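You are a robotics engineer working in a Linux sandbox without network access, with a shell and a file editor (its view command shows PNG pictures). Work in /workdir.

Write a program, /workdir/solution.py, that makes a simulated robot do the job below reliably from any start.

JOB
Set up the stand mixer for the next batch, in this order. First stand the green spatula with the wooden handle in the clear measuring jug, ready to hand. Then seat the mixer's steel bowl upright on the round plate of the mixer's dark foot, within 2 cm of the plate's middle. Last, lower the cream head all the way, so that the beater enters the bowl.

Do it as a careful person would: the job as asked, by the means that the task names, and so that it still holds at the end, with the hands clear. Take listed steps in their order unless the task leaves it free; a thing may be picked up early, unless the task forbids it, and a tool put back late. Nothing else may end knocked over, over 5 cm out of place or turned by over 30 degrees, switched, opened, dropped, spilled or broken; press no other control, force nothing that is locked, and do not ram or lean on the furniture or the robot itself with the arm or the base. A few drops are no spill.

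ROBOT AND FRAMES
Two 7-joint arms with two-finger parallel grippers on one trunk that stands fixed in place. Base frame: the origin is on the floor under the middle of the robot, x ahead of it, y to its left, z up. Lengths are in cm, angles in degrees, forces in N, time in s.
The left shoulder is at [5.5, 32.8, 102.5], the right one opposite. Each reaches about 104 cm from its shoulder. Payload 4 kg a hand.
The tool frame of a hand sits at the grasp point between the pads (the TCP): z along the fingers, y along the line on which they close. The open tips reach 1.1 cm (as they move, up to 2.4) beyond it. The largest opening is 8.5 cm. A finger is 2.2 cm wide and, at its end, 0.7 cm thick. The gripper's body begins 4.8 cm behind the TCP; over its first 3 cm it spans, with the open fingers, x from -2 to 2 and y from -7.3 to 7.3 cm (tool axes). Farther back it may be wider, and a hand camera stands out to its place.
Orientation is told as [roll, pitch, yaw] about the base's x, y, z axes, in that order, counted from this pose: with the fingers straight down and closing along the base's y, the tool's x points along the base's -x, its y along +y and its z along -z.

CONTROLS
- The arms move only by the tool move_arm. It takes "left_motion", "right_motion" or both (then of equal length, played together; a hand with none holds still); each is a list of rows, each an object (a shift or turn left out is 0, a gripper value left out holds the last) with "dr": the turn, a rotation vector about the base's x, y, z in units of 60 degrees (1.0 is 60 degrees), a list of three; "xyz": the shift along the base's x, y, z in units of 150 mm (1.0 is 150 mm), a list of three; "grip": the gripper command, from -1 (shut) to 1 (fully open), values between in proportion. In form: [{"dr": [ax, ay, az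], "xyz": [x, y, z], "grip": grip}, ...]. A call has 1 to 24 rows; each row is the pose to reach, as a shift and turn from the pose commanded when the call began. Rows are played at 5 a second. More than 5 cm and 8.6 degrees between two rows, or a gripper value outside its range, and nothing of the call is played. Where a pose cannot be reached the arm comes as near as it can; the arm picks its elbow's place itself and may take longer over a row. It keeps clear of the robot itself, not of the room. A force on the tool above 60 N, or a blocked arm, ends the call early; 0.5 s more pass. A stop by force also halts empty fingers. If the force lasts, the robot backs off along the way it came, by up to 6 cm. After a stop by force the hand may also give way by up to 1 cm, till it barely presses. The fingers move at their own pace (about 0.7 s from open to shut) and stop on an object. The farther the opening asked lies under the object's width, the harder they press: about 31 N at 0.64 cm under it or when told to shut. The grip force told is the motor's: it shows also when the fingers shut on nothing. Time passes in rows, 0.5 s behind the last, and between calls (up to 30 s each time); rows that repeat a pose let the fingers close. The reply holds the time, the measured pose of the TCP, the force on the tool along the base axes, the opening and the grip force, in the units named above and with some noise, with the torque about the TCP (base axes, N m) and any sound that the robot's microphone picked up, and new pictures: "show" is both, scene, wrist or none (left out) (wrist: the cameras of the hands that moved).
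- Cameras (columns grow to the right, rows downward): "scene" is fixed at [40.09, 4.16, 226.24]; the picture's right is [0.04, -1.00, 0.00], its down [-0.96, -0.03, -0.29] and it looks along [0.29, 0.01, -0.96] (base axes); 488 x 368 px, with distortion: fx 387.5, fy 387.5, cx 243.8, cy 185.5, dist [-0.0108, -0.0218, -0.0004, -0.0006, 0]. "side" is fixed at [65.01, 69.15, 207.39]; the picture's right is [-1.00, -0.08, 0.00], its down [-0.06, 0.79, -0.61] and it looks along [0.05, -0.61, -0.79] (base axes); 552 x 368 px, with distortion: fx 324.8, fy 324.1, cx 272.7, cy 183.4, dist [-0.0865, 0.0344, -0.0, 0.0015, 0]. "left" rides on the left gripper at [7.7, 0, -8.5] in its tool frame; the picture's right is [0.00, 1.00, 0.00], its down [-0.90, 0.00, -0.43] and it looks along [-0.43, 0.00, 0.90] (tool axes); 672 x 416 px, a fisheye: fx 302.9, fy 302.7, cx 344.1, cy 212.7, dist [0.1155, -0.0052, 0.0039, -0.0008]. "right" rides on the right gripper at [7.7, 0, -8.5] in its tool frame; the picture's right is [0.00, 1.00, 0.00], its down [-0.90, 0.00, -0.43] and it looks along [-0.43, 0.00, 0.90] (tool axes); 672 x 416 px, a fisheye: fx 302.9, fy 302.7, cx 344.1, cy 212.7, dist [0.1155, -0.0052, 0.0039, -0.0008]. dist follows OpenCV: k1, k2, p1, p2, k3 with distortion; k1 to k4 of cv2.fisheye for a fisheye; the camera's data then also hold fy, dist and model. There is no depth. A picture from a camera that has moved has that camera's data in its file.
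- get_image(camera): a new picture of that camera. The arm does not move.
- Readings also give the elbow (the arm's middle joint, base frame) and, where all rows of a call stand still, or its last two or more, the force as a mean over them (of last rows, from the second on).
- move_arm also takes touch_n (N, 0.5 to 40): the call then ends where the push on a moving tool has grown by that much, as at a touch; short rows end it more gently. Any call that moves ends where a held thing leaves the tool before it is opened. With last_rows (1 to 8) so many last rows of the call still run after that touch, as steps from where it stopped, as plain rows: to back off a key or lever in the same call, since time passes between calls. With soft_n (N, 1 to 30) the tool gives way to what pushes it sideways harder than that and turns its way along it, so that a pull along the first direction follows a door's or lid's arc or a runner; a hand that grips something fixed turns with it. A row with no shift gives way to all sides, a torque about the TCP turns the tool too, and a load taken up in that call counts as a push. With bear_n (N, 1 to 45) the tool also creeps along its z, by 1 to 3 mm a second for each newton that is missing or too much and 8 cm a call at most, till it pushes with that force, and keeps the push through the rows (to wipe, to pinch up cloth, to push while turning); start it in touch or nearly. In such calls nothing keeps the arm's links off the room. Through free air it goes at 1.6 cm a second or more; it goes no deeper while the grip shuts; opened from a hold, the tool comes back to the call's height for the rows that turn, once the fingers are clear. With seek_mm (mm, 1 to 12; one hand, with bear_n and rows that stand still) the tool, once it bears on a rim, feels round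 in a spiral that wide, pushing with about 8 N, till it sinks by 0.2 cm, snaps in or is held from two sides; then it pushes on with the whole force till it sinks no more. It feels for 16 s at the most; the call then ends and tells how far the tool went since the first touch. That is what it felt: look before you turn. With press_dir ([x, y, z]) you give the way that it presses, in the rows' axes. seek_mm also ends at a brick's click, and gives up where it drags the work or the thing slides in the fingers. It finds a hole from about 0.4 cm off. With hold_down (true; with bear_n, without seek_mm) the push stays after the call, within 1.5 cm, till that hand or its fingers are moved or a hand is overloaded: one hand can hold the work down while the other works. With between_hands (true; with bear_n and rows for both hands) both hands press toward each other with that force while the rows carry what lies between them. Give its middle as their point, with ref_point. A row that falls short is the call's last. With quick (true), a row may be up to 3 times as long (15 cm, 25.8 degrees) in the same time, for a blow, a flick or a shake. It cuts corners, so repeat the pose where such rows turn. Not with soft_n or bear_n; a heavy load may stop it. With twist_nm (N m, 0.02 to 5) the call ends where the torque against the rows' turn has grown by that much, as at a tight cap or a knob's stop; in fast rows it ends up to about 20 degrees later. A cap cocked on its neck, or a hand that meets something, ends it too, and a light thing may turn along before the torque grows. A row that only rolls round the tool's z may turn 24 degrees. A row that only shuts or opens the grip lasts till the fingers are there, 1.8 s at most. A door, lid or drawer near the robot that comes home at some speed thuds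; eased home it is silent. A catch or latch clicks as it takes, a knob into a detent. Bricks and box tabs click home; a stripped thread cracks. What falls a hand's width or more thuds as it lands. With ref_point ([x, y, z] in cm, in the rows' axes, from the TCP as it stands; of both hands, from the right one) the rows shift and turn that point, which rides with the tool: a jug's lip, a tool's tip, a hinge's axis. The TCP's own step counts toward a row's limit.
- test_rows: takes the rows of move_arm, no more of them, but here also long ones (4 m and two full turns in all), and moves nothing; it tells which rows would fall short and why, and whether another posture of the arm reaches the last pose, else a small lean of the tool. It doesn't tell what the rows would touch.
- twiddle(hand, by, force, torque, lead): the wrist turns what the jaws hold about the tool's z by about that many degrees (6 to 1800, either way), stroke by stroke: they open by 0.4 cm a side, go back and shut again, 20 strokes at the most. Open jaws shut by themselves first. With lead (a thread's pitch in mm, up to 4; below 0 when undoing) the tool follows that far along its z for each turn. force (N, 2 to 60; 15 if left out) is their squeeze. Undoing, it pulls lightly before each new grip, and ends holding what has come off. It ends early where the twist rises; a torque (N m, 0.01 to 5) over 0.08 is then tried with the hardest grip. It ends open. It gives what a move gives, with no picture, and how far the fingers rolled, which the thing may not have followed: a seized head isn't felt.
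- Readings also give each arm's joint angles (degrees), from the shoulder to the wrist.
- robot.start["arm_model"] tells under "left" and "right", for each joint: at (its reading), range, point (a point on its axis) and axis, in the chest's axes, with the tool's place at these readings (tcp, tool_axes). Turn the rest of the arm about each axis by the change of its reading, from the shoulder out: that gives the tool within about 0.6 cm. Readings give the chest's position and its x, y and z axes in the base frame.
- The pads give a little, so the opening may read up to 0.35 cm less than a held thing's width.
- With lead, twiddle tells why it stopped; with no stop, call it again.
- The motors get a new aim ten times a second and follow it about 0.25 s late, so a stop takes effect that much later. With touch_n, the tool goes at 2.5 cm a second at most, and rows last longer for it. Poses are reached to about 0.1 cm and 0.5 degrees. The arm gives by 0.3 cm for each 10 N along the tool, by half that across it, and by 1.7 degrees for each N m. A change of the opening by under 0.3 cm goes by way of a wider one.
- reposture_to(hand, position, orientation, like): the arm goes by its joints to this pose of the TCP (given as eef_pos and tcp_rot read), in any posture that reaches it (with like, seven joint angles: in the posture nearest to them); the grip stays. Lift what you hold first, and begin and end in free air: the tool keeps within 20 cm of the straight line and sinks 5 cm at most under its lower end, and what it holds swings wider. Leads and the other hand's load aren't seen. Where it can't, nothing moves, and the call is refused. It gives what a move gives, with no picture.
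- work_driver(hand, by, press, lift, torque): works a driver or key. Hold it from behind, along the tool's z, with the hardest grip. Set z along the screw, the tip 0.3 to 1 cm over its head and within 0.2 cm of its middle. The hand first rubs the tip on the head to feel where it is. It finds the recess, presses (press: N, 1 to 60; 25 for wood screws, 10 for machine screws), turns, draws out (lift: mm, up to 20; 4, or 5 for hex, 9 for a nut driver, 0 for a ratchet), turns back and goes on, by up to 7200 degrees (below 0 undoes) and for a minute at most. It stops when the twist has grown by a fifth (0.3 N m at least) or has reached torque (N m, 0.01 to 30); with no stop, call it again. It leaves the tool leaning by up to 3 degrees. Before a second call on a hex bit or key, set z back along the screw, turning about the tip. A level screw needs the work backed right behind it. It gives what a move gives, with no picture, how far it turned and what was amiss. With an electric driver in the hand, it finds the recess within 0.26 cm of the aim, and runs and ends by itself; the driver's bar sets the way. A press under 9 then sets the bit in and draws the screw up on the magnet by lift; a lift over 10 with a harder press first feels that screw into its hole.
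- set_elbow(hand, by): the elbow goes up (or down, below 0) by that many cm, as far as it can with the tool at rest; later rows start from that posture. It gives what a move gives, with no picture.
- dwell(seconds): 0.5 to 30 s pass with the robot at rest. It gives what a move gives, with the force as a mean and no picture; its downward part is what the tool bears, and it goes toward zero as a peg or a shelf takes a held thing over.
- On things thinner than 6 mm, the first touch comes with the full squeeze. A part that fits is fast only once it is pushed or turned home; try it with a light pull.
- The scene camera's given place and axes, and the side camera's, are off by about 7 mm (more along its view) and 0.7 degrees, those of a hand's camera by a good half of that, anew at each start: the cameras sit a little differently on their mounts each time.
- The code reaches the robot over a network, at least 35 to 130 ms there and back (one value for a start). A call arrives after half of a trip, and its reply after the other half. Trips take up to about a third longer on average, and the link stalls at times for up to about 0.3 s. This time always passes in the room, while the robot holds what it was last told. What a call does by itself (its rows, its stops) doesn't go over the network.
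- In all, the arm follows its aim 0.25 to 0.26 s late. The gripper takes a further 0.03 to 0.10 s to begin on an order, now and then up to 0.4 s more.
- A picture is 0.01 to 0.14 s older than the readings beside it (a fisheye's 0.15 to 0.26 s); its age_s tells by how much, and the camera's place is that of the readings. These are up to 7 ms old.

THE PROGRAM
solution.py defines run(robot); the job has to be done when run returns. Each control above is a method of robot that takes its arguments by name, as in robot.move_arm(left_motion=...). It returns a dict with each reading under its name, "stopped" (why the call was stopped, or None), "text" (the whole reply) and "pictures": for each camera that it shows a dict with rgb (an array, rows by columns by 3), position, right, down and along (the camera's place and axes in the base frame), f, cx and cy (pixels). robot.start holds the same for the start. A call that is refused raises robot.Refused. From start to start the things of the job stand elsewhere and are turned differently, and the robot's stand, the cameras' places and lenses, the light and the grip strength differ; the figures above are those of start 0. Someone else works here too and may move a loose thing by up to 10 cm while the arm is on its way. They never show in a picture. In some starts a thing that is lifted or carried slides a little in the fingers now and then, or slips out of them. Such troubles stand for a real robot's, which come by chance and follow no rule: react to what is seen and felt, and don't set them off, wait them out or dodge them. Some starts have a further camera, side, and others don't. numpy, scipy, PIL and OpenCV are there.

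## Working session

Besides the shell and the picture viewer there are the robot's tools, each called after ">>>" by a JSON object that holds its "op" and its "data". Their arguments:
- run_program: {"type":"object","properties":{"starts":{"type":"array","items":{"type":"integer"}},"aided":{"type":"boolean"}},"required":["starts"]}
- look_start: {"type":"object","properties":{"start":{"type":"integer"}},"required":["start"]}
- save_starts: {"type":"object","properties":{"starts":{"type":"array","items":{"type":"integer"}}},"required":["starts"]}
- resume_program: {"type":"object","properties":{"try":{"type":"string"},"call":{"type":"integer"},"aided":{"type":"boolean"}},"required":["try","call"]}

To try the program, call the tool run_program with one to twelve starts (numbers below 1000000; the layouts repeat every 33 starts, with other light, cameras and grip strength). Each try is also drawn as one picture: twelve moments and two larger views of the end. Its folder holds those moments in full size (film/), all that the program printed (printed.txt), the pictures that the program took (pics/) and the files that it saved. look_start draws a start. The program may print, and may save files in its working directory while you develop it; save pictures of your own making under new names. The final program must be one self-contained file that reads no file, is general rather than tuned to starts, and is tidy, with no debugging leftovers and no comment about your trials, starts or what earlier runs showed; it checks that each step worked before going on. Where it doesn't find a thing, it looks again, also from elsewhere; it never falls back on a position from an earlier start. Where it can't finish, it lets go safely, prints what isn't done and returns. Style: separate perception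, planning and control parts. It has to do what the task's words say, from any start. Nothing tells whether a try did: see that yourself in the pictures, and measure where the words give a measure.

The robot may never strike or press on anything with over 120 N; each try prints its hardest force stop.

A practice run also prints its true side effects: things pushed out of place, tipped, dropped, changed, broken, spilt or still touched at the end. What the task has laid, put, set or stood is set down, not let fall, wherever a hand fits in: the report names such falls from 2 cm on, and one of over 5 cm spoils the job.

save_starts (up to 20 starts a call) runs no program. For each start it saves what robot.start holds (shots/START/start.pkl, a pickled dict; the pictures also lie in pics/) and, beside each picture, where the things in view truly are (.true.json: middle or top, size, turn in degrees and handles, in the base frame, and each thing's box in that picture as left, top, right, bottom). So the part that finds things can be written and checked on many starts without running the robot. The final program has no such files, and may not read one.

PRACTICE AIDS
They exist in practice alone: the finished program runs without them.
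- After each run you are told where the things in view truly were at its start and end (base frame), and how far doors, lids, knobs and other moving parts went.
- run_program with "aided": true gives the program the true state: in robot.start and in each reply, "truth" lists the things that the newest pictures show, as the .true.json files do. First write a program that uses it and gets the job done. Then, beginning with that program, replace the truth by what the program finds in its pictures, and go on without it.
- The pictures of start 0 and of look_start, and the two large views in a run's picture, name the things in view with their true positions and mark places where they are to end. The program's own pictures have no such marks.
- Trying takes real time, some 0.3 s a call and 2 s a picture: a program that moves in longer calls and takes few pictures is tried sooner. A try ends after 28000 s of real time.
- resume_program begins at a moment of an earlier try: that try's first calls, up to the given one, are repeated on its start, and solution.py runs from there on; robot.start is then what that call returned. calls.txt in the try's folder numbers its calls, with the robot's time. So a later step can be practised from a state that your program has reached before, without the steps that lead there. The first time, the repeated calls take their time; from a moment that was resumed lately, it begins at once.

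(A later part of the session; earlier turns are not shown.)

```bash
cd /workdir; cat src/55_plans.py src/50_motion.py
```

```text
# ======================================================================================
# Planning: the moves of the job
# ======================================================================================

PINCH = 4.4         # the opening with which the fingers go over the handle or the rim
NARROW = 2.8        # the same in a tight spot, and for the bar on the head
SPATULA_LIFT = 5.5
NEAR_PLATE = 5.5
BOWL_LIFT = 7.5     # clears the mixer's foot and small clutter, yet passes under the raised beater


def handle_grasp(spatula, tilt=10 * DEG, roll=0.0, back=7.0, flip=1.0, depth=0.7):
    """Tool poses that pinch the handle `back` cm behind the middle, and how far the tips reach below its axis.

    That is `depth` cm, or as far as the worktop lets them."""
    lying = frame(origin(spatula), spatula[..., :3, 0], -EZ)
    square = frame(np.zeros(3), vec(np.cos(tilt), 0, np.sin(tilt)), -np.multiply.outer(flip, EZ))
    grasp = lying @ about(EZ, roll) @ shift(vec(depth, 0, -back)) @ square @ shift(-EZ * finger_reach(1.8))
    raised = np.maximum(WORKTOP + 0.1 - carry(grasp, tip_corners(1.8))[..., 2].min(1), 0)
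    return shift(np.outer(raised, EZ)) @ grasp, depth - raised


@dataclass
class Planner:
    """Plans for one arm from its present posture, amid the scene and the other arm."""
    arm: Arm
    posture: np.ndarray
    scene: Scene
    shoulders: np.ndarray
    other: np.ndarray       # balls that cover the other arm
    dead_ends: list         # postures that have led nowhere

    def space(self, opening=OPEN, load=None, touching=(), **changes):
        solids = obstacles(replace(self.scene, **changes), self.shoulders)
        return Space(self.arm, solids + [("arm", cluster(self.other + [0, 0, 0, 2]))], opening, load, touching)

    def choose(self, legs, dislike, stay=False):
        return best_plan(self.posture, legs, dislike, stay, self.dead_ends)

    # ---- looking

    def view(self, target, eyes, dislike):
        """Put the hand's camera at one of the places `eyes`, with the target over the fingers."""
        index, aim, roll = grid(np.arange(len(eyes)), np.array([-4, 6, 16]) * DEG,
                                np.array([0, -35, 35]) * DEG)
        up = EZ + 0.3 * heading(bearing(target - self.arm.shoulder))
        camera = frame(eyes[index], target - eyes[index], up) @ about(EZ, roll)
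        tool = camera @ about(EY, LENS_TILT - aim) @ shift(-LENS)
        return self.choose([Leg("view", tool, replace(self.space(), margin=2.0))],
                           dislike[index] + 3 * np.abs(aim - 10 * DEG) + np.abs(roll))

    def overview(self, target, leftward=0):
        """Look at the target from over the own shoulder, out of the other arm's way."""
        ahead, aside, height = grid([18, 25, 32], [0, 6, 12], [32, 38, 44])
        eyes = (self.arm.shoulder + np.outer(ahead, heading(bearing(target - self.arm.shoulder)))
                + vec(0, aside * np.sign(self.arm.shoulder[1]) + leftward, height))
        return self.view(target, eyes, (np.abs(ahead - 32) + np.abs(aside - 6) + np.abs(height - 38)) / 10)

    def close_view(self, name, target, distance, elevation, shun=()):
        """Look at a thing from about that distance and elevation if there is room, but not from shunned places."""
        side = bearing(self.arm.shoulder - target)
        far, high, turn = grid(distance * np.array([0.85, 1, 1.2, 1.45, 1.8]),
                               np.minimum(elevation + np.arange(-30, 21, 10) * DEG, 85 * DEG),
                               np.arange(-180, 180, 20) * DEG)
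        rays = far[:, None] * (heading(side + turn) * np.cos(high)[:, None] + np.outer(np.sin(high), EZ))
        line = target + rays[:, None] * np.linspace(0.15, 1, 18)[:, None]
        sight = np.minimum.reduce([room(line) for solid, room in self.space().solids
                                   if solid not in ("worktop", "unseen", "beyond", name, name + " handle")])
        dislike = (4 * np.abs(np.log(far / distance)) + 3 * np.abs(high - elevation) + np.abs(turn) * np.cos(high)
                   + 6 * shortfall(sight.min(1), 6) + 15 * shortfall(sight, 12).mean(1))
        for place in shun:
            dislike += 6 * shortfall(norm(target + rays - place), 25)
        return self.view(target, target + rays, dislike) or self.overview(target)

    # ---- spatula

    def room_amid_things(self, points):
        return np.minimum.reduce([distance(points) for name, distance in self.space(spatula=None).solids
                                  if name not in ("worktop", "arm")])

    def landing_risk(self, points):
        """For places over the worktop: how badly a thing that slips there would land."""
        ground = points * [1, 1, 0] + EZ * (WORKTOP + 2)
        return (shortfall(self.room_amid_things(ground), 10)
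                + 3 * shortfall(carry(inv(self.scene.edge), ground)[..., 0], 16)
                + shortfall(80 - apart(points, self.arm.shoulder), 20) + (points[..., 2] - WORKTOP) / 30)

    def spatula_pinch(self, opening, tilt, roll, back, flip, depth=0.7):
        """The legs that bring the fingers around the handle, and their dislike."""
        grasp, bite = handle_grasp(self.scene.spatula, tilt, roll, back, flip, depth)
        legs = [Leg("above", shift(EZ * 8) @ grasp, self.space(opening)),
                Leg("grasp", grasp, self.space(opening, touching=("worktop", "spatula")), 3)]
        return legs, (3 * np.abs(tilt - 10 * DEG) + np.abs(back - 7) / 3 + 40 * roll ** 2 + 2 * (PINCH - opening)
                      - 2 * np.maximum(bite - 0.7, 0))

    def spatula_legs(self, held, facing, lean, start=None, via=None):
        """The legs that stand the held spatula in the jug, and their dislike.

        From `start` it is turned upright on its way to `via`. Its blade is lowered to the jug's floor,
        its handle is leant against the rim, and the hand draws back."""
        toward = heading(facing) * np.sign(lean)[:, None]
        tip = origin(self.scene.jug) + EZ * JUG_FLOOR - toward * 0.8
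        upright = frame(tip, heading(facing) * held[:, 2:3, 2], -EZ) @ shift(-SPATULA_TIP)
        over, down = shift(EZ * (JUG_HEIGHT + 3.5)) @ upright, upright @ inv(held)
        leant = shift(tip) @ spin(np.cross(EZ, heading(facing)) * lean[:, None]) @ shift(-tip) @ down
        load = placed(held, SPATULA_BALLS)
        free, inside = (self.space(1.8, load, touching, spatula=None) for touching in ((), ("worktop", "jug")))
        in_the_way = shortfall(apart(tip + toward * 10, carry(self.scene.mixer, -EX * 18)), 25)
        legs, dislike = [], 0.3 * (lean < 0) + 2 * (np.abs(lean) < 15 * DEG) + 6 * in_the_way
        if start is not None:
            turned = shift((via - origin(over)) * [1, 1, 0]) @ over
            way = [between(start, turned, part) for part in np.arange(1, 9) / 8]
            way += [between(turned, over, part) for part in np.arange(1, 4) / 4]
            legs = [Leg(f"way {step}", pose @ inv(held), free) for step, pose in enumerate(way)]
            dislike = (dislike + 4 * self.landing_risk(origin(np.array(way))).mean(0)
                       + (apart(origin(start), via) + apart(via, tip)) / 25)
        return legs + [Leg("above", over @ inv(held), free), Leg("down", down, inside, 5), Leg("leant", leant, inside, 3),
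                       Leg("clear", shift(EZ * 2) @ leant @ shift(-EZ * 9), self.space(PINCH + 1.5, spatula=None), 3)
                       ], dislike

    def spatula_vias(self):
        start, jug = origin(self.scene.spatula), origin(self.scene.jug)
        part, x, y = grid([0.1, 0.55], [-8, 0, 8], [-8, 0, 8])
        return start + np.outer(part, jug - start) + vec(x, y, 0)

    def spatula_pick(self, stay=False):
        """Pinch the handle from above, best so that the arm can go straight on to the jug.

        In a tight or far spot any grip will do, to lay the spatula somewhere better."""
        vias = self.spatula_vias()
        tilt, back, facing, via = grid(np.array([10, 0, 20]) * DEG, [7, 8.5], np.arange(0, 360, 20) * DEG,
                                       np.arange(0, len(vias), 2))
        legs, dislike = self.spatula_pinch(PINCH, tilt, 0 * tilt, back, np.ones(len(tilt)))
        onward, toil = self.spatula_legs(inv(legs[1].goal) @ self.scene.spatula, facing, np.full(len(tilt), 20 * DEG),
                                         shift(EZ * SPATULA_LIFT) @ self.scene.spatula, vias[via])
        lift = Leg("lift", shift(EZ * SPATULA_LIFT) @ legs[1].goal, legs[0].space)
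        plans = [self.choose(legs + [lift] + [replace(leg, name="then " + leg.name) for leg in onward], dislike + toil, stay)]
        for opening, rolls in ((PINCH, [0]), (NARROW, [0, -8, 8, -16, 16])):
            if min(map(cost_of, plans)) > 16:
                tilt, roll, back, flip, depth = grid(np.radians([10, 0, 20, 35, -15, -30, -45]), np.radians(rolls),
                                                     [7, 8.5, 5.5, 10.5, 3, 0.5, -2], [1, -1], [0.5, 1.5])
                legs, dislike = self.spatula_pinch(opening, tilt, roll, back, flip, depth)
                stands = (back + 12 * tilt > 8.4) & (tilt >= 0) & (flip > 0)
                plans.append(self.choose(legs, dislike + np.where(stands, 13, 23), stay))
        return min(plans, key=cost_of)

    def spatula_outlook(self):
        """The plan for picking up the spatula; dearer if that grip can't stand it in the jug."""
        pick = self.spatula_pick()
        if pick and not self.spatula_stand(inv(pick.poses["grasp"]) @ self.scene.spatula):
            pick.cost += 10
        return pick

    def spatula_carry(self, held):
        """Go straight on from the present posture to the jug, over places where a slip would do least harm."""
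        vias = self.spatula_vias()
        facing, lean, via = grid(np.arange(0, 360, 10) * DEG, np.radians([20, -20]), np.arange(len(vias)))
        return self.choose(*self.spatula_legs(np.tile(held, (len(via), 1, 1)), facing, lean, self.scene.spatula,
                                              vias[via]), stay=True)

    def spatula_stand(self, held, stay=False):
        facing, lean = grid(np.arange(0, 360, 10) * DEG, np.radians([20, -20, 10, -10]))
        return self.choose(*self.spatula_legs(np.tile(held, (len(lean), 1, 1)), facing, lean), stay)

    def resting_places(self, moves, turns):
        """The spatula's poses on the worktop after these shifts and turns, and how cramped each of them is."""
        spatula = self.scene.spatula
        place = (origin(spatula) + moves) * [1, 1, 0] + EZ * (WORKTOP + SPATULA_MID)
        lying = frame(place, EZ * spatula[2, 2], heading(yaw_of(spatula) + turns))
        risk = self.landing_risk(carry(lying, np.outer([-11, -5, 0, 5, 11], EX))).mean(1)
        grasp, space = handle_grasp(lying)[0], self.space(PINCH, spatula=None)
        room = np.minimum(space.hand_gaps(grasp), space.hand_gaps(shift(EZ * 8) @ grasp))[:, 2]
        stretch = norm(carry(grasp, WRIST)[:, None] + EZ * 8 - self.shoulders).min(1)
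        return lying, 10 * risk + 8 * shortfall(room, 2.5) + 10 * shortfall(80 - stretch, 14) + norm(moves) / 10

    def spatula_draw_in(self, held):
        """Carry the spatula low to a roomy spot, where it can be laid down."""
        x, y, turn = grid(np.arange(-18, 19, 3), np.arange(-18, 19, 3), np.arange(-60, 61, 20) * DEG)
        lying, cramped = self.resting_places(vec(x, y, 0), turn)
        down, load = lying @ inv(held), placed(held, SPATULA_BALLS)
        legs = [Leg("aside", shift(EZ * SPATULA_LIFT) @ down, self.space(1.8, load, spatula=None)),
                Leg("down", down, self.space(1.8, load, ("worktop",), spatula=None))]
        return self.choose(legs, cramped - 4 * np.abs(turn), stay=True)

    def spatula_slides(self):
        """The best few shifts along which the lying spatula can slide to a roomier spot, and their dislike."""
        moves = vec(*grid(*[np.arange(-21, 22, 3)] * 2), 0)
        cramped = self.resting_places(moves, 0)[1]
        swept = carry(shift(np.multiply.outer(np.linspace(0, 1, 12), moves)) @ self.scene.spatula, SPATULA_BALLS[:, :3])
        room = self.room_amid_things(swept)
        cramped[(room < np.minimum(room[0], 1.5) - 0.3).any((0, 2))] = np.inf
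        best = np.argsort(cramped)[:8]
        best = best[cramped[best] < cramped[norm(moves).argmin()] - 1.5]
        return moves[best], cramped[best]

    def spatula_slide(self, stay=False):
        """Press on the spatula with the shut fingertips, which need little room, and draw it out of a tight spot."""
        spatula, (moves, cramped) = self.scene.spatula, self.spatula_slides()
        if not len(moves) or abs(spatula[2, 0]) > 0.45 or spatula[2, 3] > WORKTOP + 6:
            return None
        move, spot, lean, side, roll = grid(np.arange(len(moves)), [8, 11, 5, 1, -5, -11], np.radians([0, 20, 35, 50]),
                                            *[np.arange(0, 360, 45) * DEG] * 2)
        fingers = about(EZ, side) @ about(EY, np.pi + lean) @ about(EZ, roll)
        corners = carry(fingers, tip_corners(0))
        lowest = np.exp(-4 * (corners[..., 2:] - corners[..., 2:].min(1, keepdims=True)))
        pressed = shift(carry(spatula, np.outer(spot, EX)) + EZ * 0.5 - (corners * lowest).sum(1) / lowest.sum(1)) @ fingers
        slid, beneath = shift(moves[move]) @ pressed, ("worktop", "foot", "spatula")
        legs = [Leg("above", shift(EZ * 3) @ pressed @ shift(-EZ * 6), self.space(0)),
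                Leg("pressed", pressed, self.space(0, touching=beneath), 3),
                Leg("slid", slid, self.space(0, touching=beneath, spatula=None), 6),
                Leg("clear", shift(EZ * 6) @ slid, self.space(0, spatula=None))]
        return self.choose(legs, cramped[move] + 2 * lean + np.abs(spot - 8) / 8 + 1.5 * (spot < 3), stay)

    # ---- bowl

    def bowl_way(self, start):
        """Evenly spaced places through which the bowl goes up to the plate, clear of things and of the edge."""
        plate = origin(self.scene.mixer)
        places = np.vstack([start, plate + vec(*grid(*[np.arange(-70, 71, 2)] * 2), 0)])
        places[:, 2] = WORKTOP + BOWL_LIFT + BOWL_HEIGHT - 4
        room = np.minimum.reduce([distance(places) - BOWL_RADIUS for name, distance in self.space(bowl=None).solids
                                  if name not in ("worktop", "foot", "beater", "arm")])
        inland = carry(inv(self.scene.edge), places)[:, 0]
        toll = 1 + 5 * shortfall(room, 8) + 10 * shortfall(room, 3) + 4 * shortfall(inland, 10)
        a, b = cKDTree(places).query_pairs(5, output_type="ndarray").T
        graph = coo_matrix(((toll[a] + toll[b]) * apart(places[a], places[b]), (a, b)), (len(places), len(places)))
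        lengths, before = dijkstra(graph, directed=False, indices=0, return_predecessors=True)
        route = places[traced(before, np.where(apart(places, plate) < NEAR_PLATE - 1, lengths, np.inf).argmin())]
        run = np.r_[0, np.cumsum(apart(route[1:], route[:-1]))]
        return vec(*(np.interp(np.linspace(0, run[-1], 13), run, axis) for axis in route.T))

    def bowl_legs(self, held, turn, righting=1.0, haste=1.5):
        """The legs that take the held bowl onto the plate, and the hand away.

        The bowl travels as it hangs, which the grip bears best, and is righted just over the plate.
        With more `haste`, it is done with its turn earlier on the way."""
        bowl, plate = self.scene.bowl, origin(self.scene.mixer)
        start = carry(bowl, BOWL_MIDDLE)
        sag = difference(np.eye(4), about(EZ, -yaw_of(bowl)) @ bowl)[1]
        carrying = self.space(0.6, placed(held, BOWL_BALLS), ("worktop", "foot"), bowl=None)

        def tool(place, part, height, hanging=1.0):
            return (standing(*place[:2], yaw_of(bowl) + turn * part, height) @ about(sag, hanging)
                    @ shift(-BOWL_MIDDLE) @ inv(held))
        legs = []
        if apart(start, plate) > NEAR_PLATE:
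            legs = [Leg(f"way {step}", tool(place, np.minimum(haste * step / 12, 1), BOWL_LIFT), carrying)
                    for step, place in enumerate(self.bowl_way(start))]
        seated = tool(plate, 1, PLATE_TOP, 1 - righting)
        return legs + [Leg("over", shift(EZ * 1.5) @ seated, carrying, 2), Leg("seated", seated, carrying),
                       Leg("clear", shift(EZ * 2.5) @ seated @ shift(-EZ * 5), self.space(PINCH, bowl=None), 3)]

    def rim_pinch(self, spot, tilt, flip):
        """The legs that bring the fingers around the rim, the bowl's pose in the tool frame, and their dislike.

        The steeper the fingers stand, the deeper they reach and the better they bear the bowl."""
        bowl, tangent = self.scene.bowl, heading(spot + np.pi / 2) * flip[:, None]
        along = tangent * np.sin(tilt)[:, None] - np.outer(np.cos(tilt), EZ)
        depth = 5.3 * np.cos(tilt) - 2 * np.abs(np.sin(tilt)) - 0.25     # the palm stays just off the rim
        pads = heading(spot) * (BOWL_RADIUS - 0.1) + np.outer(BOWL_HEIGHT - depth, EZ)
        held = inv(frame(pads - 0.5 * along, along, tangent))
        legs = [Leg("above", bowl @ shift(EZ * 3) @ inv(held) @ shift(-EZ * 5), self.space(PINCH)),
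                Leg("grasp", bowl @ inv(held), self.space(PINCH, touching=("bowl",)), 3)]
        return legs, held, 1.6 * np.maximum(3.9 - depth, 0) ** 2

    def bowl_pick(self, stay=False):
        """Pinch the rim aslant, so that the same grip can set the bowl down under the raised beater."""
        spot, tilt, flip, turn = grid(np.arange(45, 316, 15) * DEG, np.radians([-30, 30, -37, 37, -45, 45]),
                                      [-1, 1], np.arange(-160, 161, 20) * DEG)
        legs, held, dislike = self.rim_pinch(spot, tilt, flip)
        return self.choose(legs + self.bowl_legs(held, turn), dislike + 0.8 * np.abs(turn), stay)

    def bowl_raise(self, stay=False):
        """Pinch the rim of a tipped bowl, best where it is highest, so that the hand can turn it upright."""
        spot, tilt, flip = grid(np.arange(0, 360, 15) * DEG, np.arange(-56, 57, 14) * DEG, [-1, 1])
        legs, held, dislike = self.rim_pinch(spot, tilt, flip)
        upright = shift(EZ * 2.5) @ righted(self.scene.bowl) @ inv(held)
        legs += [Leg("upright", upright, self.space(0.6, bowl=None), 4),
                 Leg("clear", upright @ shift(-EZ * 5), self.space(PINCH, bowl=None))]
        return self.choose(legs, dislike + 3 - 4 * heading(spot) @ self.scene.bowl[2, :3], stay)

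    def bowl_seat(self, held, righting):
        """Go on from the present posture with the bowl as it lies in the hand."""
        turn, share, haste = grid(np.arange(-170, 171, 10) * DEG, [1, 0.5, 0], [1.5, 1, 3])
        legs = self.bowl_legs(np.tile(held, (len(turn), 1, 1)), turn, share * righting, haste)
        return self.choose(legs, 0.8 * np.abs(turn) + 2 * (1 - share) + 0.1 * np.abs(haste - 1.5), stay=True)

    # ---- either of them

    def put_back(self, hold, stay=False):
        """Set the held thing down at its home. A spatula that has swung in the fingers is righted as far as may be."""
        balls, share = LOADS[hold.name], np.linspace(1 if hold.name == "spatula" else 0, 0, 6)
        load = placed(hold.held, balls)
        tool = between(hold.home @ inv(hold.gripped), hold.home @ inv(hold.held), share[:, None])
        tool = shift(carry(hold.home, balls[0, :3]) - carry(tool, load[0, :3])) @ tool
        down = shift(np.outer(underside(hold.home, balls) - underside(tool, load) + 1, EZ)) @ tool
        height = np.clip(underside(hold.pose, balls) - underside(down, load), 2, BOWL_LIFT)
        over, low = (self.space(hold.hand.opening, load, touching, **{hold.name: None})
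                     for touching in (("worktop",), ("worktop", "foot")))
        return self.choose([Leg("over", shift(np.outer(height, EZ)) @ down, over), Leg("low", down, low)],
                           10 * (share[0] - share), stay)

    # ---- head

    def head_pull(self, stay=False):
        """Grip the bar on the head's nose and follow its arc to the stop."""
        mixer, raised = self.scene.mixer, self.scene.head_angle
        first, last, skew, flip = grid(np.radians([10, 18, 25, 33, 40, 55, 70]), np.radians([0, 12, 25, 40, 55]),
                                       np.arange(-60, 61, 10) * DEG, [-1, 1])

        def tool(angle, back=1.0):
            pitch = last + (first - last) * angle / HEAD_RAISED
            square = frame(np.zeros(3), vec(np.cos(pitch), 0, -np.sin(pitch)), np.outer(flip, EY))
            bar = carry(head_pose(np.eye(4), angle), BAR)
            return mixer @ shift(bar) @ square @ about(EY, skew) @ shift(-EZ * back)
        around = ("bar",)
        arc = {f"arc {step}": angle for step, angle in enumerate(np.linspace(raised, 0, 11)[1:])} | {"beyond": -4 * DEG}
        legs = [Leg("above", tool(raised, 9), self.space(NARROW)),
                Leg("grasp", tool(raised), self.space(NARROW, touching=around), 3),
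                *(Leg(name, tool(angle), self.space(1.1, touching=around, head_angle=angle)) for name, angle in arc.items()),
                Leg("clear", tool(0, 9), self.space(NARROW, touching=around, head_angle=0), 3)]
        dislike = 1.5 * (np.abs(first - 40 * DEG) + np.abs(last - 12 * DEG)) + 2 * skew ** 2
        return self.choose(legs, dislike, stay)


# ======================================================================================
# Planning: postures and routes
# ======================================================================================

@dataclass
class Leg:
    """A straight move of the tool, with one goal for each candidate."""
    name: str
    goal: np.ndarray
    space: Space
    steps: int = 1


@dataclass
class Plan:
    """The chosen candidate: its tool poses by name, and the postures that the arm passes."""
    cost: float
    poses: dict
    postures: np.ndarray
    opening: float

    def stretch(self, first, last):
        names = list(self.poses)
        return [self.poses[name] for name in names[names.index(first):names.index(last) + 1]]


def cost_of(plan):
    return plan.cost if plan else np.inf


def shortfall(value, wanted):
    return np.maximum(1 - value / wanted, 0) ** 2


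def stations(legs, pick):
    """The tool poses along the legs for some of the candidates, each with its space."""
    for before, leg in zip(legs[:1] + legs, legs):
        for step in range(1, leg.steps + 1):
            yield between(before.goal[pick], leg.goal[pick], step / leg.steps), leg.space


def crowding(legs, pick, begun):
    """The cost of the hand's nearness to things along the legs; infinite where it would touch.

    A move that is begun may use up part of its margins, so that a small correction doesn't undo it."""
    least, free = np.full((len(pick), 3), 50.0), np.ones(len(pick), bool)
    for tool, space in stations(legs, pick):
        if free.any():
            least[free] = np.minimum(least[free], space.hand_gaps(tool[free], pick[free]))
            free = (least > np.array([0, -0.4, -0.4]) * begun).all(1)
    return np.where(free, shortfall(least, np.array([1.0, 1.5, 3.0])) @ [3, 3, 4], np.inf)


def rehearse(q, legs, pick):
    """Follow the legs from the given postures as the arm would: the costs, and the postures passed."""
    arm = legs[0].space.arm
    strain, passed = np.zeros(len(q)), [q]
    for tool, space in stations(legs, pick):
        q, arrived = arm.solve(q, tool, 3)
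        points, jerk = arm.forward(q)[1], np.abs(q - passed[-1]).max(1)
        gap = space.link_gap(points)
        here = (4 * shortfall(arm.slack(q), 25 * DEG) + 3 * shortfall(np.abs(q[:, 5]), 25 * DEG)
                + 4 * shortfall(gap, 5) + 3 * shortfall(points[:, 3, 2] - arm.shoulder[2], 25)
                + 2 * shortfall(norm(points[:, 3, :2]), 24) + (jerk / (20 * DEG)) ** 2)
        strain = np.maximum(strain, np.where(arrived & (gap > 0) & (jerk < 35 * DEG), here, np.inf))
        passed.append(q)
    return strain, np.stack(passed[1:], 1)


def best_plan(posture, legs, dislike, stay, dead_ends):
    """The best candidate and a posture to begin it in (with `stay`, the present one), or None."""
    arm, best = legs[0].space.arm, None
    if stay:
        here = np.repeat(arm.forward(posture[None])[0], len(dislike), 0)
        dislike = dislike + 5 * norm(difference(here, legs[0].goal)[1])
        legs = [Leg("here", here, Space(arm, [])), replace(legs[0], steps=4)] + legs[1:]
    usable = np.logical_and.reduce([arm.reaches(leg.goal) for leg in legs] + [np.isfinite(dislike)])
    order = np.flatnonzero(usable)
    order = order[np.argsort(dislike[order], kind="stable")]
    for first in range(0, len(order), 150):
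        pick = order[first:first + 150]
        if best and (dislike[pick[0]] + 0.5 + first / 600 > best.cost):
            break
        cost = dislike[pick] + crowding(legs, pick, stay)
        good = np.argsort(cost)[:60]
        good = good[cost[good] < (best.cost if best else np.inf)]
        if not len(good):
            continue
        q = np.tile(posture, (len(good), 1, 1))
        if not stay:
            q = np.concatenate([q, arm.seeds(legs[0].goal[pick[good]], max(9, 200 // len(good)))], 1)
        good = np.repeat(good, q.shape[1])
        q, arrived = arm.solve(q.reshape(-1, 7), legs[0].goal[pick[good]], 14)
        if not arrived.any():
            continue
        q, pick, cost = q[arrived], pick[good[arrived]], cost[good[arrived]]
        strain, passed = rehearse(q, legs, pick)
        cost = cost + strain + 0.25 * norm(q - posture)
        for dead_end in () if stay else dead_ends:
            cost += 8 * shortfall(norm(q - dead_end), 1.5)
        top = cost.argmin()
        if cost[top] < (best.cost if best else np.inf):
            poses = {leg.name: leg.goal[pick[top]] for leg in legs[stay:]}
            best = Plan(cost[top], poses, passed[top], legs[int(stay)].space.opening)
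    return best


def traced(before, last):
    """The nodes on the way from node 0 to the last one, given each node's predecessor."""
    route = [last]
    while route[0]:
        route.insert(0, before[route[0]])
    return route


def plan_route(space, start, goal, risk=None):
    """Postures that lead through free air from start to goal, or None.

    With `risk`, a function of the load's place, routes along which that is low are preferred."""
    arm, rng = space.arm, np.random.default_rng(0)
    ends = np.array([start, goal])
    end_gaps, end_tools = space.gap(ends), arm.forward(ends)[0]
    end, back, up, inward = grid([0, 1], [0, 6, 14], [0, 12, 25], [0, 12, 28])
    away = np.outer(up, EZ) + heading(bearing(arm.shoulder - origin(end_tools[end]))) * inward[:, None]
    escapes = shift(away) @ end_tools[end] @ shift(-np.outer(back, EZ))
    spread = rng.uniform(0.1, 0.9, (700, 1)) * rng.normal(size=(700, 7))
    nodes = np.vstack([arm.solve(ends[end], escapes, 8)[0],
                       start + (goal - start) * rng.uniform(-0.3, 1.3, (700, 1)).clip(0, 1) + spread])
    nodes = nodes[arm.slack(nodes) > 3 * DEG]
    nodes = np.vstack([ends, nodes[space.gap(nodes) > 2.5][:280]])

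    def toll(a, b):
        """The cost of going straight from one posture to another; infinite where it isn't free."""
        q = np.linspace(a, b, int(np.abs(b - a).max() / (2.5 * DEG)) + 2)
        tool = arm.forward(q)[0]
        travel = norm(origin(tool)[:, None] - origin(end_tools)) + 10 * norm(q[:, None] - ends)
        wanted, gap = (end_gaps - 0.4 + 0.15 * travel).min(1), space.gap(q)
        if (gap < np.minimum(wanted, 1.5)).any():
            return np.inf
        danger = risk(carry(tool, space.load[:, :3].mean(0))).mean() if risk else 0
        return norm(b - a) * (1 + danger) + np.maximum(np.minimum(wanted, 4) - gap, 0).max() + 0.2

    # Stretches are checked only when the cheapest route takes them; unchecked ones grow dearer with time.
    tolls, known = norm(nodes[:, None] - nodes) + 0.2, np.zeros((len(nodes), len(nodes)), bool)
    for attempt in range(800):
        lengths, before = dijkstra(np.where(known, tolls, tolls * (1 + attempt / 80)), indices=0,
                                   return_predecessors=True)
        if np.isinf(lengths[1]):
            break
        route = traced(before, 1)
        fresh = [pair for pair in zip(route, route[1:]) if not known[pair]]
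        if not fresh:
            return nodes[route]
        for a, b in fresh:
            tolls[a, b] = tolls[b, a] = toll(nodes[a], nodes[b])
            known[a, b] = known[b, a] = True
    return None
```

```bash
cd /workdir; cat src/40_kinematics.py src/60_control.py
```

```text
# ======================================================================================
# Planning: the arms and the room
# ======================================================================================

OPEN = 8.5
WRIST = vec(0, 0, -31)
LENS = vec(7.7, 0, -8.5)
LENS_TILT = 25.5 * DEG


def finger_reach(opening):
    """How far the fingertips stand out beyond the TCP."""
    return 2.4 - 1.3 * (opening / OPEN) ** 2


def tip_corners(opening):
    """The outer corners of the fingertips in the tool frame."""
    return vec(*grid([-1.1, 1.1], np.array([-1, 1]) * (opening / 2 + 0.7)), finger_reach(opening))


def hand_balls(opening):
    """Balls (x, y, z, radius) that cover the pads, and the rest of the hand, in the tool frame."""
    half, tip = opening / 2, finger_reach(opening)
    pads = [(x, side * (half + 0.35), tip - back, 0.6)
            for side in (-1, 1) for x in (-0.6, 0.6) for back in (0.55, 2.0, 3.2)]
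    body = [(0, 0, -8.8, 2.8), (0, 0, -12, 4.2), (0, 0, -16.5, 4.2), (0, 0, -21, 4.2), (0, 0, -26, 4.8),
            (-4.2, 0, -10.5, 3.1), (8, 0, -10, 2.4), (5.3, 0, -11.5, 1.7)]
    for side in (-1, 1):
        body += [(0, side * (half + 1.3), tip - 5.0, 1.6), (0, side * (half / 2 + 3.4), -6.9, 1.9),
                 (0, side * 4.9, -9.8, 2.1), (5.6, side * 2.6, -16, 2.8)]
    return np.array(pads), np.array(body)


class Arm:
    """The kinematics of one arm, for many postures at a time."""

    LINK_RADII = np.array([5.5, 5.5, 5.5, 6.5, 5.5, 5.0, 4.5, 5.5])

    def __init__(self, start, hand):
        model = start["arm_model"][hand]
        chest, axes = np.array(start["chest position"]), np.array(start["chest axes"])
        self.hand = hand
        self.reading = np.radians(model["at"])
        self.low, self.high = np.radians(model["range"]).T.copy()
        self.low[3] = 12 * DEG      # a straight elbow leaves nothing for corrections
        self.points = chest + np.array(model["point"]) @ axes
        self.axes = unit(np.array(model["axis"]) @ axes)
        self.cross = np.array([np.cross(np.eye(3), axis) for axis in self.axes])
        tool_axes = np.array(model["tool_axes"]) @ axes
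        self.tool = frame(chest + np.array(model["tcp"]) @ axes, tool_axes[2], tool_axes[0])
        self.shoulder = self.points[1] * [1, 1, 0] + EZ * chest[2]

    def forward(self, q):
        """Tool poses, and a point on each joint's axis with that axis."""
        turn, move = np.tile(np.eye(3), (len(q), 1, 1)), np.zeros((len(q), 3))
        points, axes = np.empty((2, len(q), 7, 3))
        for i, cross in enumerate(self.cross):
            angle = (q[:, i] - self.reading[i])[:, None, None]
            points[:, i], axes[:, i] = turn @ self.points[i] + move, turn @ self.axes[i]
            turn = turn @ (np.eye(3) + np.sin(angle) * cross + (1 - np.cos(angle)) * (cross @ cross))
            move = points[:, i] - turn @ self.points[i]
        chain = shift(move)
        chain[:, :3, :3] = turn
        return chain @ self.tool, points, axes

    def solve(self, q, goal, rounds):
        """Least-motion steps toward the goal, as the robot's controller takes them.

        Returns the postures and whether each has arrived."""
        for done in range(rounds + 1):
            tool, points, axes = self.forward(q)
            move, rotvec = difference(tool, goal)
            error = np.concatenate([move / 100, rotvec * 0.3], 1)
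            if done == rounds:
                return q, norm(error) < 1.5e-3
            columns = np.concatenate([np.cross(axes, origin(tool)[:, None] - points) / 100, axes * 0.3], 2)
            gram = np.swapaxes(columns, 1, 2) @ columns + 5e-5 * np.eye(6)
            step = (columns @ np.linalg.solve(gram, error[..., None]))[..., 0]
            step /= np.maximum(1, 2 * np.abs(step).max(1, keepdims=True))
            q = np.clip(q + step, self.low + 4 * DEG, self.high - 4 * DEG)

    @cached_property
    def samples(self):
        """Random postures with the elbow up and the hand in front, and their tool poses."""
        q = np.random.default_rng(0).uniform(self.low + 10 * DEG, self.high - 10 * DEG, (120000, 7))
        q = q[(np.abs(q[:, 0]) < 140 * DEG) & (np.abs(q[:, 1]) < 80 * DEG)]
        tool, points, _ = self.forward(q)
        usual = ((points[:, 3, 2] > self.shoulder[2] + 10) & (points[:, 5, 2] > WORKTOP + 12)
                 & (points[:, 5, 0] > -10) & (tool[:, 2, 2] < 0.4))
        return q[usual], tool[usual]

    def seeds(self, goals, count):
        """For each goal, the sampled postures whose tool poses are nearest to it."""
        def key(tool):
            return np.c_[carry(tool, WRIST) / 25, tool[:, :3, 2], tool[:, :3, 0] / 2]
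        q, tool = self.samples
        return q[cKDTree(key(tool)).query(key(goals), count)[1]]

    def reaches(self, tool):
        return np.abs(norm(carry(tool, WRIST) - self.shoulder) - 50) < 23

    def slack(self, q):
        return np.minimum(q - self.low, self.high - q).min(-1)

    def links(self, points):
        """Centres of balls along the upper arm and the forearm."""
        part = np.array([0.25, 0.5, 0.75, 1.0])[:, None]
        return np.concatenate([points[:, a, None] * (1 - part) + points[:, b, None] * part
                               for a, b in ((1, 3), (3, 5))], 1)

    def balls(self, q, opening):
        """Balls (x, y, z, radius) that cover the whole arm in one posture."""
        tool, points, _ = self.forward(q[None])
        hand = np.vstack(hand_balls(opening))
        centres = np.vstack([self.shoulder, self.links(points)[0], carry(tool[0], hand[:, :3])])
        return np.c_[centres, np.r_[6.5, self.LINK_RADII, hand[:, 3]]]


def box(pose, low, high, rounding=0.0):
    """The distance function of a box between two corners in a pose's frame."""
    low, high = np.array(low, float), np.array(high, float)
    back, half = shift(-(low + high) / 2) @ inv(pose), (high - low) / 2 - rounding

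    def distance(points):
        out = np.abs(points @ back[:3, :3].T + back[:3, 3]) - half
        x, y, z = out[..., 0], out[..., 1], out[..., 2]
        outside = np.sqrt(np.maximum(x, 0) ** 2 + np.maximum(y, 0) ** 2 + np.maximum(z, 0) ** 2)
        return outside + np.minimum(np.maximum(np.maximum(x, y), z), 0) - rounding
    return distance


def shell(pose, profile):
    """The distance function of a round wall whose profile is a line of (radius, height) points."""
    back, profile = inv(pose), np.array(profile, float)

    def distance(points):
        local = points @ back[:3, :3].T + back[:3, 3]
        r, z = np.hypot(local[..., 0], local[..., 1]), local[..., 2]
        gaps = []
        for (r0, z0), (dr, dz) in zip(profile, np.diff(profile, axis=0)):
            t = np.clip(((r - r0) * dr + (z - z0) * dz) / (dr * dr + dz * dz), 0, 1)
            gaps.append(np.hypot(r - r0 - t * dr, z - z0 - t * dz))
        return np.minimum.reduce(gaps)
    return distance


def cluster(balls):
    """The distance function of a set of balls."""
    centres, radii = balls[:, :3], balls[:, 3]

    def distance(points):
        square = (points ** 2).sum(-1)[..., None] - 2 * points @ centres.T + (centres ** 2).sum(-1)
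        return (np.sqrt(np.maximum(square, 0)) - radii).min(-1)
    return distance


def placed(pose, balls):
    centres = carry(pose, balls[:, :3])
    return np.concatenate([centres, np.broadcast_to(balls[:, 3:], centres[..., :1].shape)], -1)


def underside(pose, balls):
    return (placed(pose, balls) @ [0, 0, 1, -1]).min(-1)


SPATULA_BALLS = np.array([(x, 0, 0, 1.0) for x in np.arange(-12.4, 4, 2.0)]
                         + [(x, y, 0, 1.0) for x in (5, 7.5, 10, 12.4) for y in (-1.8, 1.8)])
BOWL_BALLS = np.array([(*BELLY, BELLY[2])] + [(*point, 0.8) for point in circle(9.3, 14.3, 16)[:-1]]
                      + [(12, y, z, 1.7) for y in (-2.5, 2.5) for z in (8, 11.5)])
LOADS = {"spatula": SPATULA_BALLS, "bowl": BOWL_BALLS}


def obstacles(scene, shoulders):
    """(name, distance function) for all that the arms have to keep clear of, each other aside."""
    found = [("worktop", lambda points: points[..., 2] - WORKTOP),
             ("mast", box(np.eye(4), (-32, -8, 80), (-2, 8, 150))),
             ("mast", box(np.eye(4), (-32, -12, 145), (6, 12, 185)))]
    extents = []
    if scene.mixer is not None:
        head = head_pose(scene.mixer, scene.head_angle)
        found += [("foot", box(scene.mixer, (-10.5, -12.3, -2), (24, 12.3, 4), 1)),
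                  ("column", box(scene.mixer, (12.4, -5.6, 0), (22.5, 5.6, 23), 1)),
                  ("head", box(head, (-27.6, -6.3, 0), (2.7, 6.3, 11.9), 1.2)),
                  ("dial", box(head, (-8, -9, 3), (-2, -5, 8.5))),
                  ("hub", box(head, (-25, -4.5, -2.5), (-16, 4.5, 2), 2)),
                  ("beater", box(head, (-21, -5.8, -14), (-20, 5.8, -5.6), 0.5)),
                  ("beater", box(head, (-21, -2.5, -16.6), (-20, 2.5, 0), 0.5)),
                  ("bar", box(head, (-30.8, -4.1, 5), (-27, 4.1, 6.2), 0.5))]
        extents.append(placed(scene.mixer, np.array([(0, 0, 0, 11), (12, 0, 0, 11), (24.5, 0, 0, 6)])))
    if scene.bowl is not None:
        found += [("bowl", shell(scene.bowl, [(0, 0.5), (4.5, 0.5), (9, 5.5), (BOWL_RADIUS, BOWL_HEIGHT)])),
                  ("bowl handle", box(scene.bowl, (9.5, -1.5, 6), (13.9, 1.5, 13.5), 0.5))]
        extents.append(placed(scene.bowl, np.array([(0, 0, 0, 10.0)])))
    if scene.jug is not None:
        berth = scene.jug_berth
        found += [("jug", shell(scene.jug, [(0, 0), (4.6, 0), (JUG_RADIUS + 0.3, JUG_HEIGHT)])),
                  ("jug handle", shell(scene.jug, [(berth, 4), (berth, 12.5), (berth - 1.4, 13.6), (5, 13.6)]))]
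        extents.append(placed(scene.jug, np.array([(0, 0, 0, 6.0)])))
    elif scene.edge is not None:
        found.append(("unseen", box(scene.edge, (0, -300, -9), (300, 300, JUG_HEIGHT + 1))))
    if scene.spatula is not None:
        found += [("spatula", box(scene.spatula, (-SPATULA_HALF, -1, -0.7), (3.5, 1, 0.7))),
                  ("spatula", box(scene.spatula, (3.5, -2.7, -0.7), (SPATULA_HALF, 2.7, 0.7)))]
        extents.append(placed(scene.spatula, SPATULA_BALLS))
    if scene.bag is not None:
        found += [("bag", box(scene.bag, (-8, -14, 0), (8, 14, 31))),
                  ("bag", box(scene.bag, (-9, -7, 28), (9, 7, 42)))]
        extents.append(placed(scene.bag, np.array([(0, 0, 0, 6.0)])))
    if scene.mixer is None or scene.edge is None:
        found.append(("unseen", lambda points: 52 - apart(points[..., None, :], shoulders).min(-1)))
    else:
        # Only the stretch of worktop that the things and the robot span is known to be free.
        local = placed(inv(scene.edge), np.vstack(extents))
        sides = carry(inv(scene.edge), shoulders)[:, 1]
        depth = max((local[:, 0] + local[:, 3]).max() + 2, 50)
        left = max((local[:, 1] + local[:, 3]).max() + 20, sides.max() + 36)
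        right = min((local[:, 1] - local[:, 3]).min() - 20, sides.min() - 36)
        found += [("beyond", box(scene.edge, (depth, -300, -99), (300, 300, 300))),
                  ("beyond", box(scene.edge, (-18, left, -99), (300, 300, 300))),
                  ("beyond", box(scene.edge, (-18, -300, -99), (300, right, 300)))]
    return found


@dataclass
class Space:
    """The surroundings of one arm during a move, with the state of its hand."""
    arm: Arm
    solids: list
    opening: float = OPEN
    load: np.ndarray = None     # balls in the tool frame; one set, or one for each candidate
    touching: tuple = ()        # names of solids that the pads and the load may come up to
    margin: float = 0.0         # further room that the hand leaves around itself

    PAD_GAP, HAND_GAP, LINK_GAP = 0.1, 0.6, 2.0

    def hand_gaps(self, tool, pick=slice(None)):
        """For each tool pose, the free room at the pads, around the load and around the hand."""
        pads, body = hand_balls(self.opening)
        load = pads[:1] if self.load is None else self.load if self.load.ndim == 2 else self.load[pick]
        centres = np.concatenate([carry(tool, balls[..., :3]) for balls in (pads, load, body)], 1)
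        first, second = len(pads), len(pads) + load.shape[-2]
        room = np.full(centres.shape[:2], 50.0)
        for name, distance in self.solids:
            part = slice(second if name in self.touching else 0, None)
            room[:, part] = np.minimum(room[:, part], distance(centres[:, part]))
        return np.c_[(room[:, :first] - pads[:, 3]).min(1) - self.PAD_GAP,
                     (room[:, first:second] - load[..., 3]).min(1) - self.PAD_GAP,
                     (room[:, second:] - body[:, 3]).min(1) - self.HAND_GAP] - self.margin

    def link_gap(self, points):
        """For each posture, the free room around the arm, which also stays over small clutter."""
        links = self.arm.links(points)
        room = np.minimum.reduce([links[..., 2] - WORKTOP] + [distance(links) for _, distance in self.solids])
        return np.minimum((room - Arm.LINK_RADII).min(1) - self.LINK_GAP,
                          links[:, 2:, 2].min(1) - (WORKTOP + 13))

    def gap(self, q):
        """For each posture, the least free room of the hand, its load and the arm."""
        tool, points, _ = self.arm.forward(q)
        carried = carry(tool, (hand_balls(self.opening)[1] if self.load is None else self.load)[:, :3])
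        own = norm(carried[:, :, None] - self.arm.links(points)[:, None, :5]).min((1, 2)) - 10
        return np.minimum.reduce([self.hand_gaps(tool).min(1), self.link_gap(points), own])


# ======================================================================================
# Control
# ======================================================================================

class Trouble(Exception):
    """A step didn't go as planned; the job may try it again."""


class Hand:
    """One arm of the robot: its latest readings, and its moves."""

    FINGERS_DOWN = about(EY, np.pi)     # the tool's pose at roll, pitch and yaw 0
    ROW_SHIFT, ROW_TURN, HOP = 3.0, 6 * DEG, 30 * DEG

    def __init__(self, robot, name, readings):
        self.robot, self.name, self.readings = robot, name, readings
        self.arm = Arm(robot.start, name)

    def reading(self, key):
        return np.array(self.readings[f"{self.name}_{key}"], float)

    @property
    def tool(self):
        turn = Rotation.from_euler("xyz", self.reading("tcp_rot"), degrees=True)
        return shift(self.reading("eef_pos")) @ spin(turn.as_rotvec()) @ self.FINGERS_DOWN

    @property
    def posture(self):
        return np.radians(self.reading("joint angles"))

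    @property
    def opening(self):
        return float(self.reading("opening"))

    @property
    def balls(self):
        return self.arm.balls(self.posture, self.opening)

    def play(self, rows, **options):
        """Send rows of move_arm; returns why the call was stopped, or None."""
        self.readings.update(self.robot.move_arm(**{self.name + "_motion": rows}, **options))
        return self.readings["stopped"]

    def grip(self, opening):
        self.play([{"grip": float(np.clip(2 * opening / OPEN - 1, -1, 1))}])

    def feel(self, poses, touch, pace=1.0):
        """Go straight from pose to pose till the push grows by `touch` N; returns whether it did."""
        way = []
        for start, goal in zip([self.tool] + poses, poses):
            move, rotvec = difference(start, goal)
            count = int(max(norm(move) / self.ROW_SHIFT, norm(rotvec) / self.ROW_TURN) / pace) + 1
            way += [between(start, goal, step / count) for step in range(1, count + 1)]
        for first in range(0, len(way), 24):
            moves, rotvecs = difference(self.tool, np.array(way[first:first + 24]))
            rows = [{"xyz": (move / 15).tolist(), "dr": (rotvec / (60 * DEG)).tolist()}
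                    for move, rotvec in zip(moves, rotvecs)]
            stopped = self.play(rows, **({"touch_n": touch} if touch else {}))
            if stopped and "as much as was asked" in stopped:
                return True
            if stopped:
                raise Trouble(f"the {self.name} arm stopped: {stopped}")
        return False

    def glide(self, poses, touch=5.0, pace=1.0):
        """Go straight from pose to pose through free air."""
        if self.feel(poses, touch, pace):
            raise Trouble(f"the {self.name} hand touched something on its way")
        if norm(origin(self.tool) - origin(poses[-1])) > 1.5:
            raise Trouble(f"the {self.name} hand fell short of its goal")

    def wipe(self, move, force):
        """Shift the tool while it presses down with this force."""
        count = min(int(norm(move)) + 1, 24)
        stopped = self.play([{"xyz": (move / 15 * step / count).tolist()} for step in range(1, count + 1)],
                            bear_n=force, press_dir=[0, 0, -1])
        if stopped:
            raise Trouble(f"the {self.name} arm stopped: {stopped}")

    def hop(self, posture, splits=2):
        """Go by the joints to a nearby posture, in smaller hops or by rows where that is refused."""
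        tool = self.arm.forward(posture[None])[0][0]
        with warnings.catch_warnings(action="ignore"):
            turn = Rotation.from_matrix((tool @ self.FINGERS_DOWN)[:3, :3]).as_euler("xyz", degrees=True)
        try:
            self.readings.update(self.robot.reposture_to(hand=self.name, position=origin(tool).tolist(),
                                                         orientation=turn.tolist(),
                                                         like=np.degrees(posture).tolist()))
        except self.robot.Refused:
            if not splits:
                return self.glide([tool], touch=None)
            self.hop((self.posture + posture) / 2, splits - 1)
            return self.hop(posture, splits - 1)
        if self.readings["stopped"]:
            raise Trouble(f"the {self.name} arm stopped: {self.readings['stopped']}")

    def travel(self, route):
        for start, goal in zip(route, route[1:]):
            count = int(np.abs(goal - start).max() / self.HOP) + 1
            for posture in np.linspace(start, goal, count + 1)[1:]:
                self.hop(posture)


class Rig:
    """The robot's two hands and its cameras."""

    def __init__(self, robot):
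        self.robot, readings = robot, dict(robot.start)
        self.hands = [Hand(robot, name, readings) for name in HANDS]
        self.shoulders = np.array([hand.arm.shoulder for hand in self.hands])
        self.fixed_cameras = [camera for camera in robot.start["pictures"] if camera not in HANDS]

    def other(self, hand):
        return self.hands[hand is self.hands[0]]

    def view(self, camera, picture):
        own = [hand.opening for hand in self.hands if hand.name == camera]
        return View(camera, picture, np.vstack([hand.balls for hand in self.hands if hand.name != camera]), *own)

    def first_views(self):
        return [self.view(camera, picture) for camera, picture in self.robot.start["pictures"].items()]

    def look(self, *hands, fixed=False):
        """New views from these hands' cameras and, if asked, from the fixed ones."""
        cameras = [hand.name for hand in hands] + (self.fixed_cameras if fixed else [])
        return [self.view(camera, self.robot.get_image(camera=camera)["pictures"][camera]) for camera in cameras]
```

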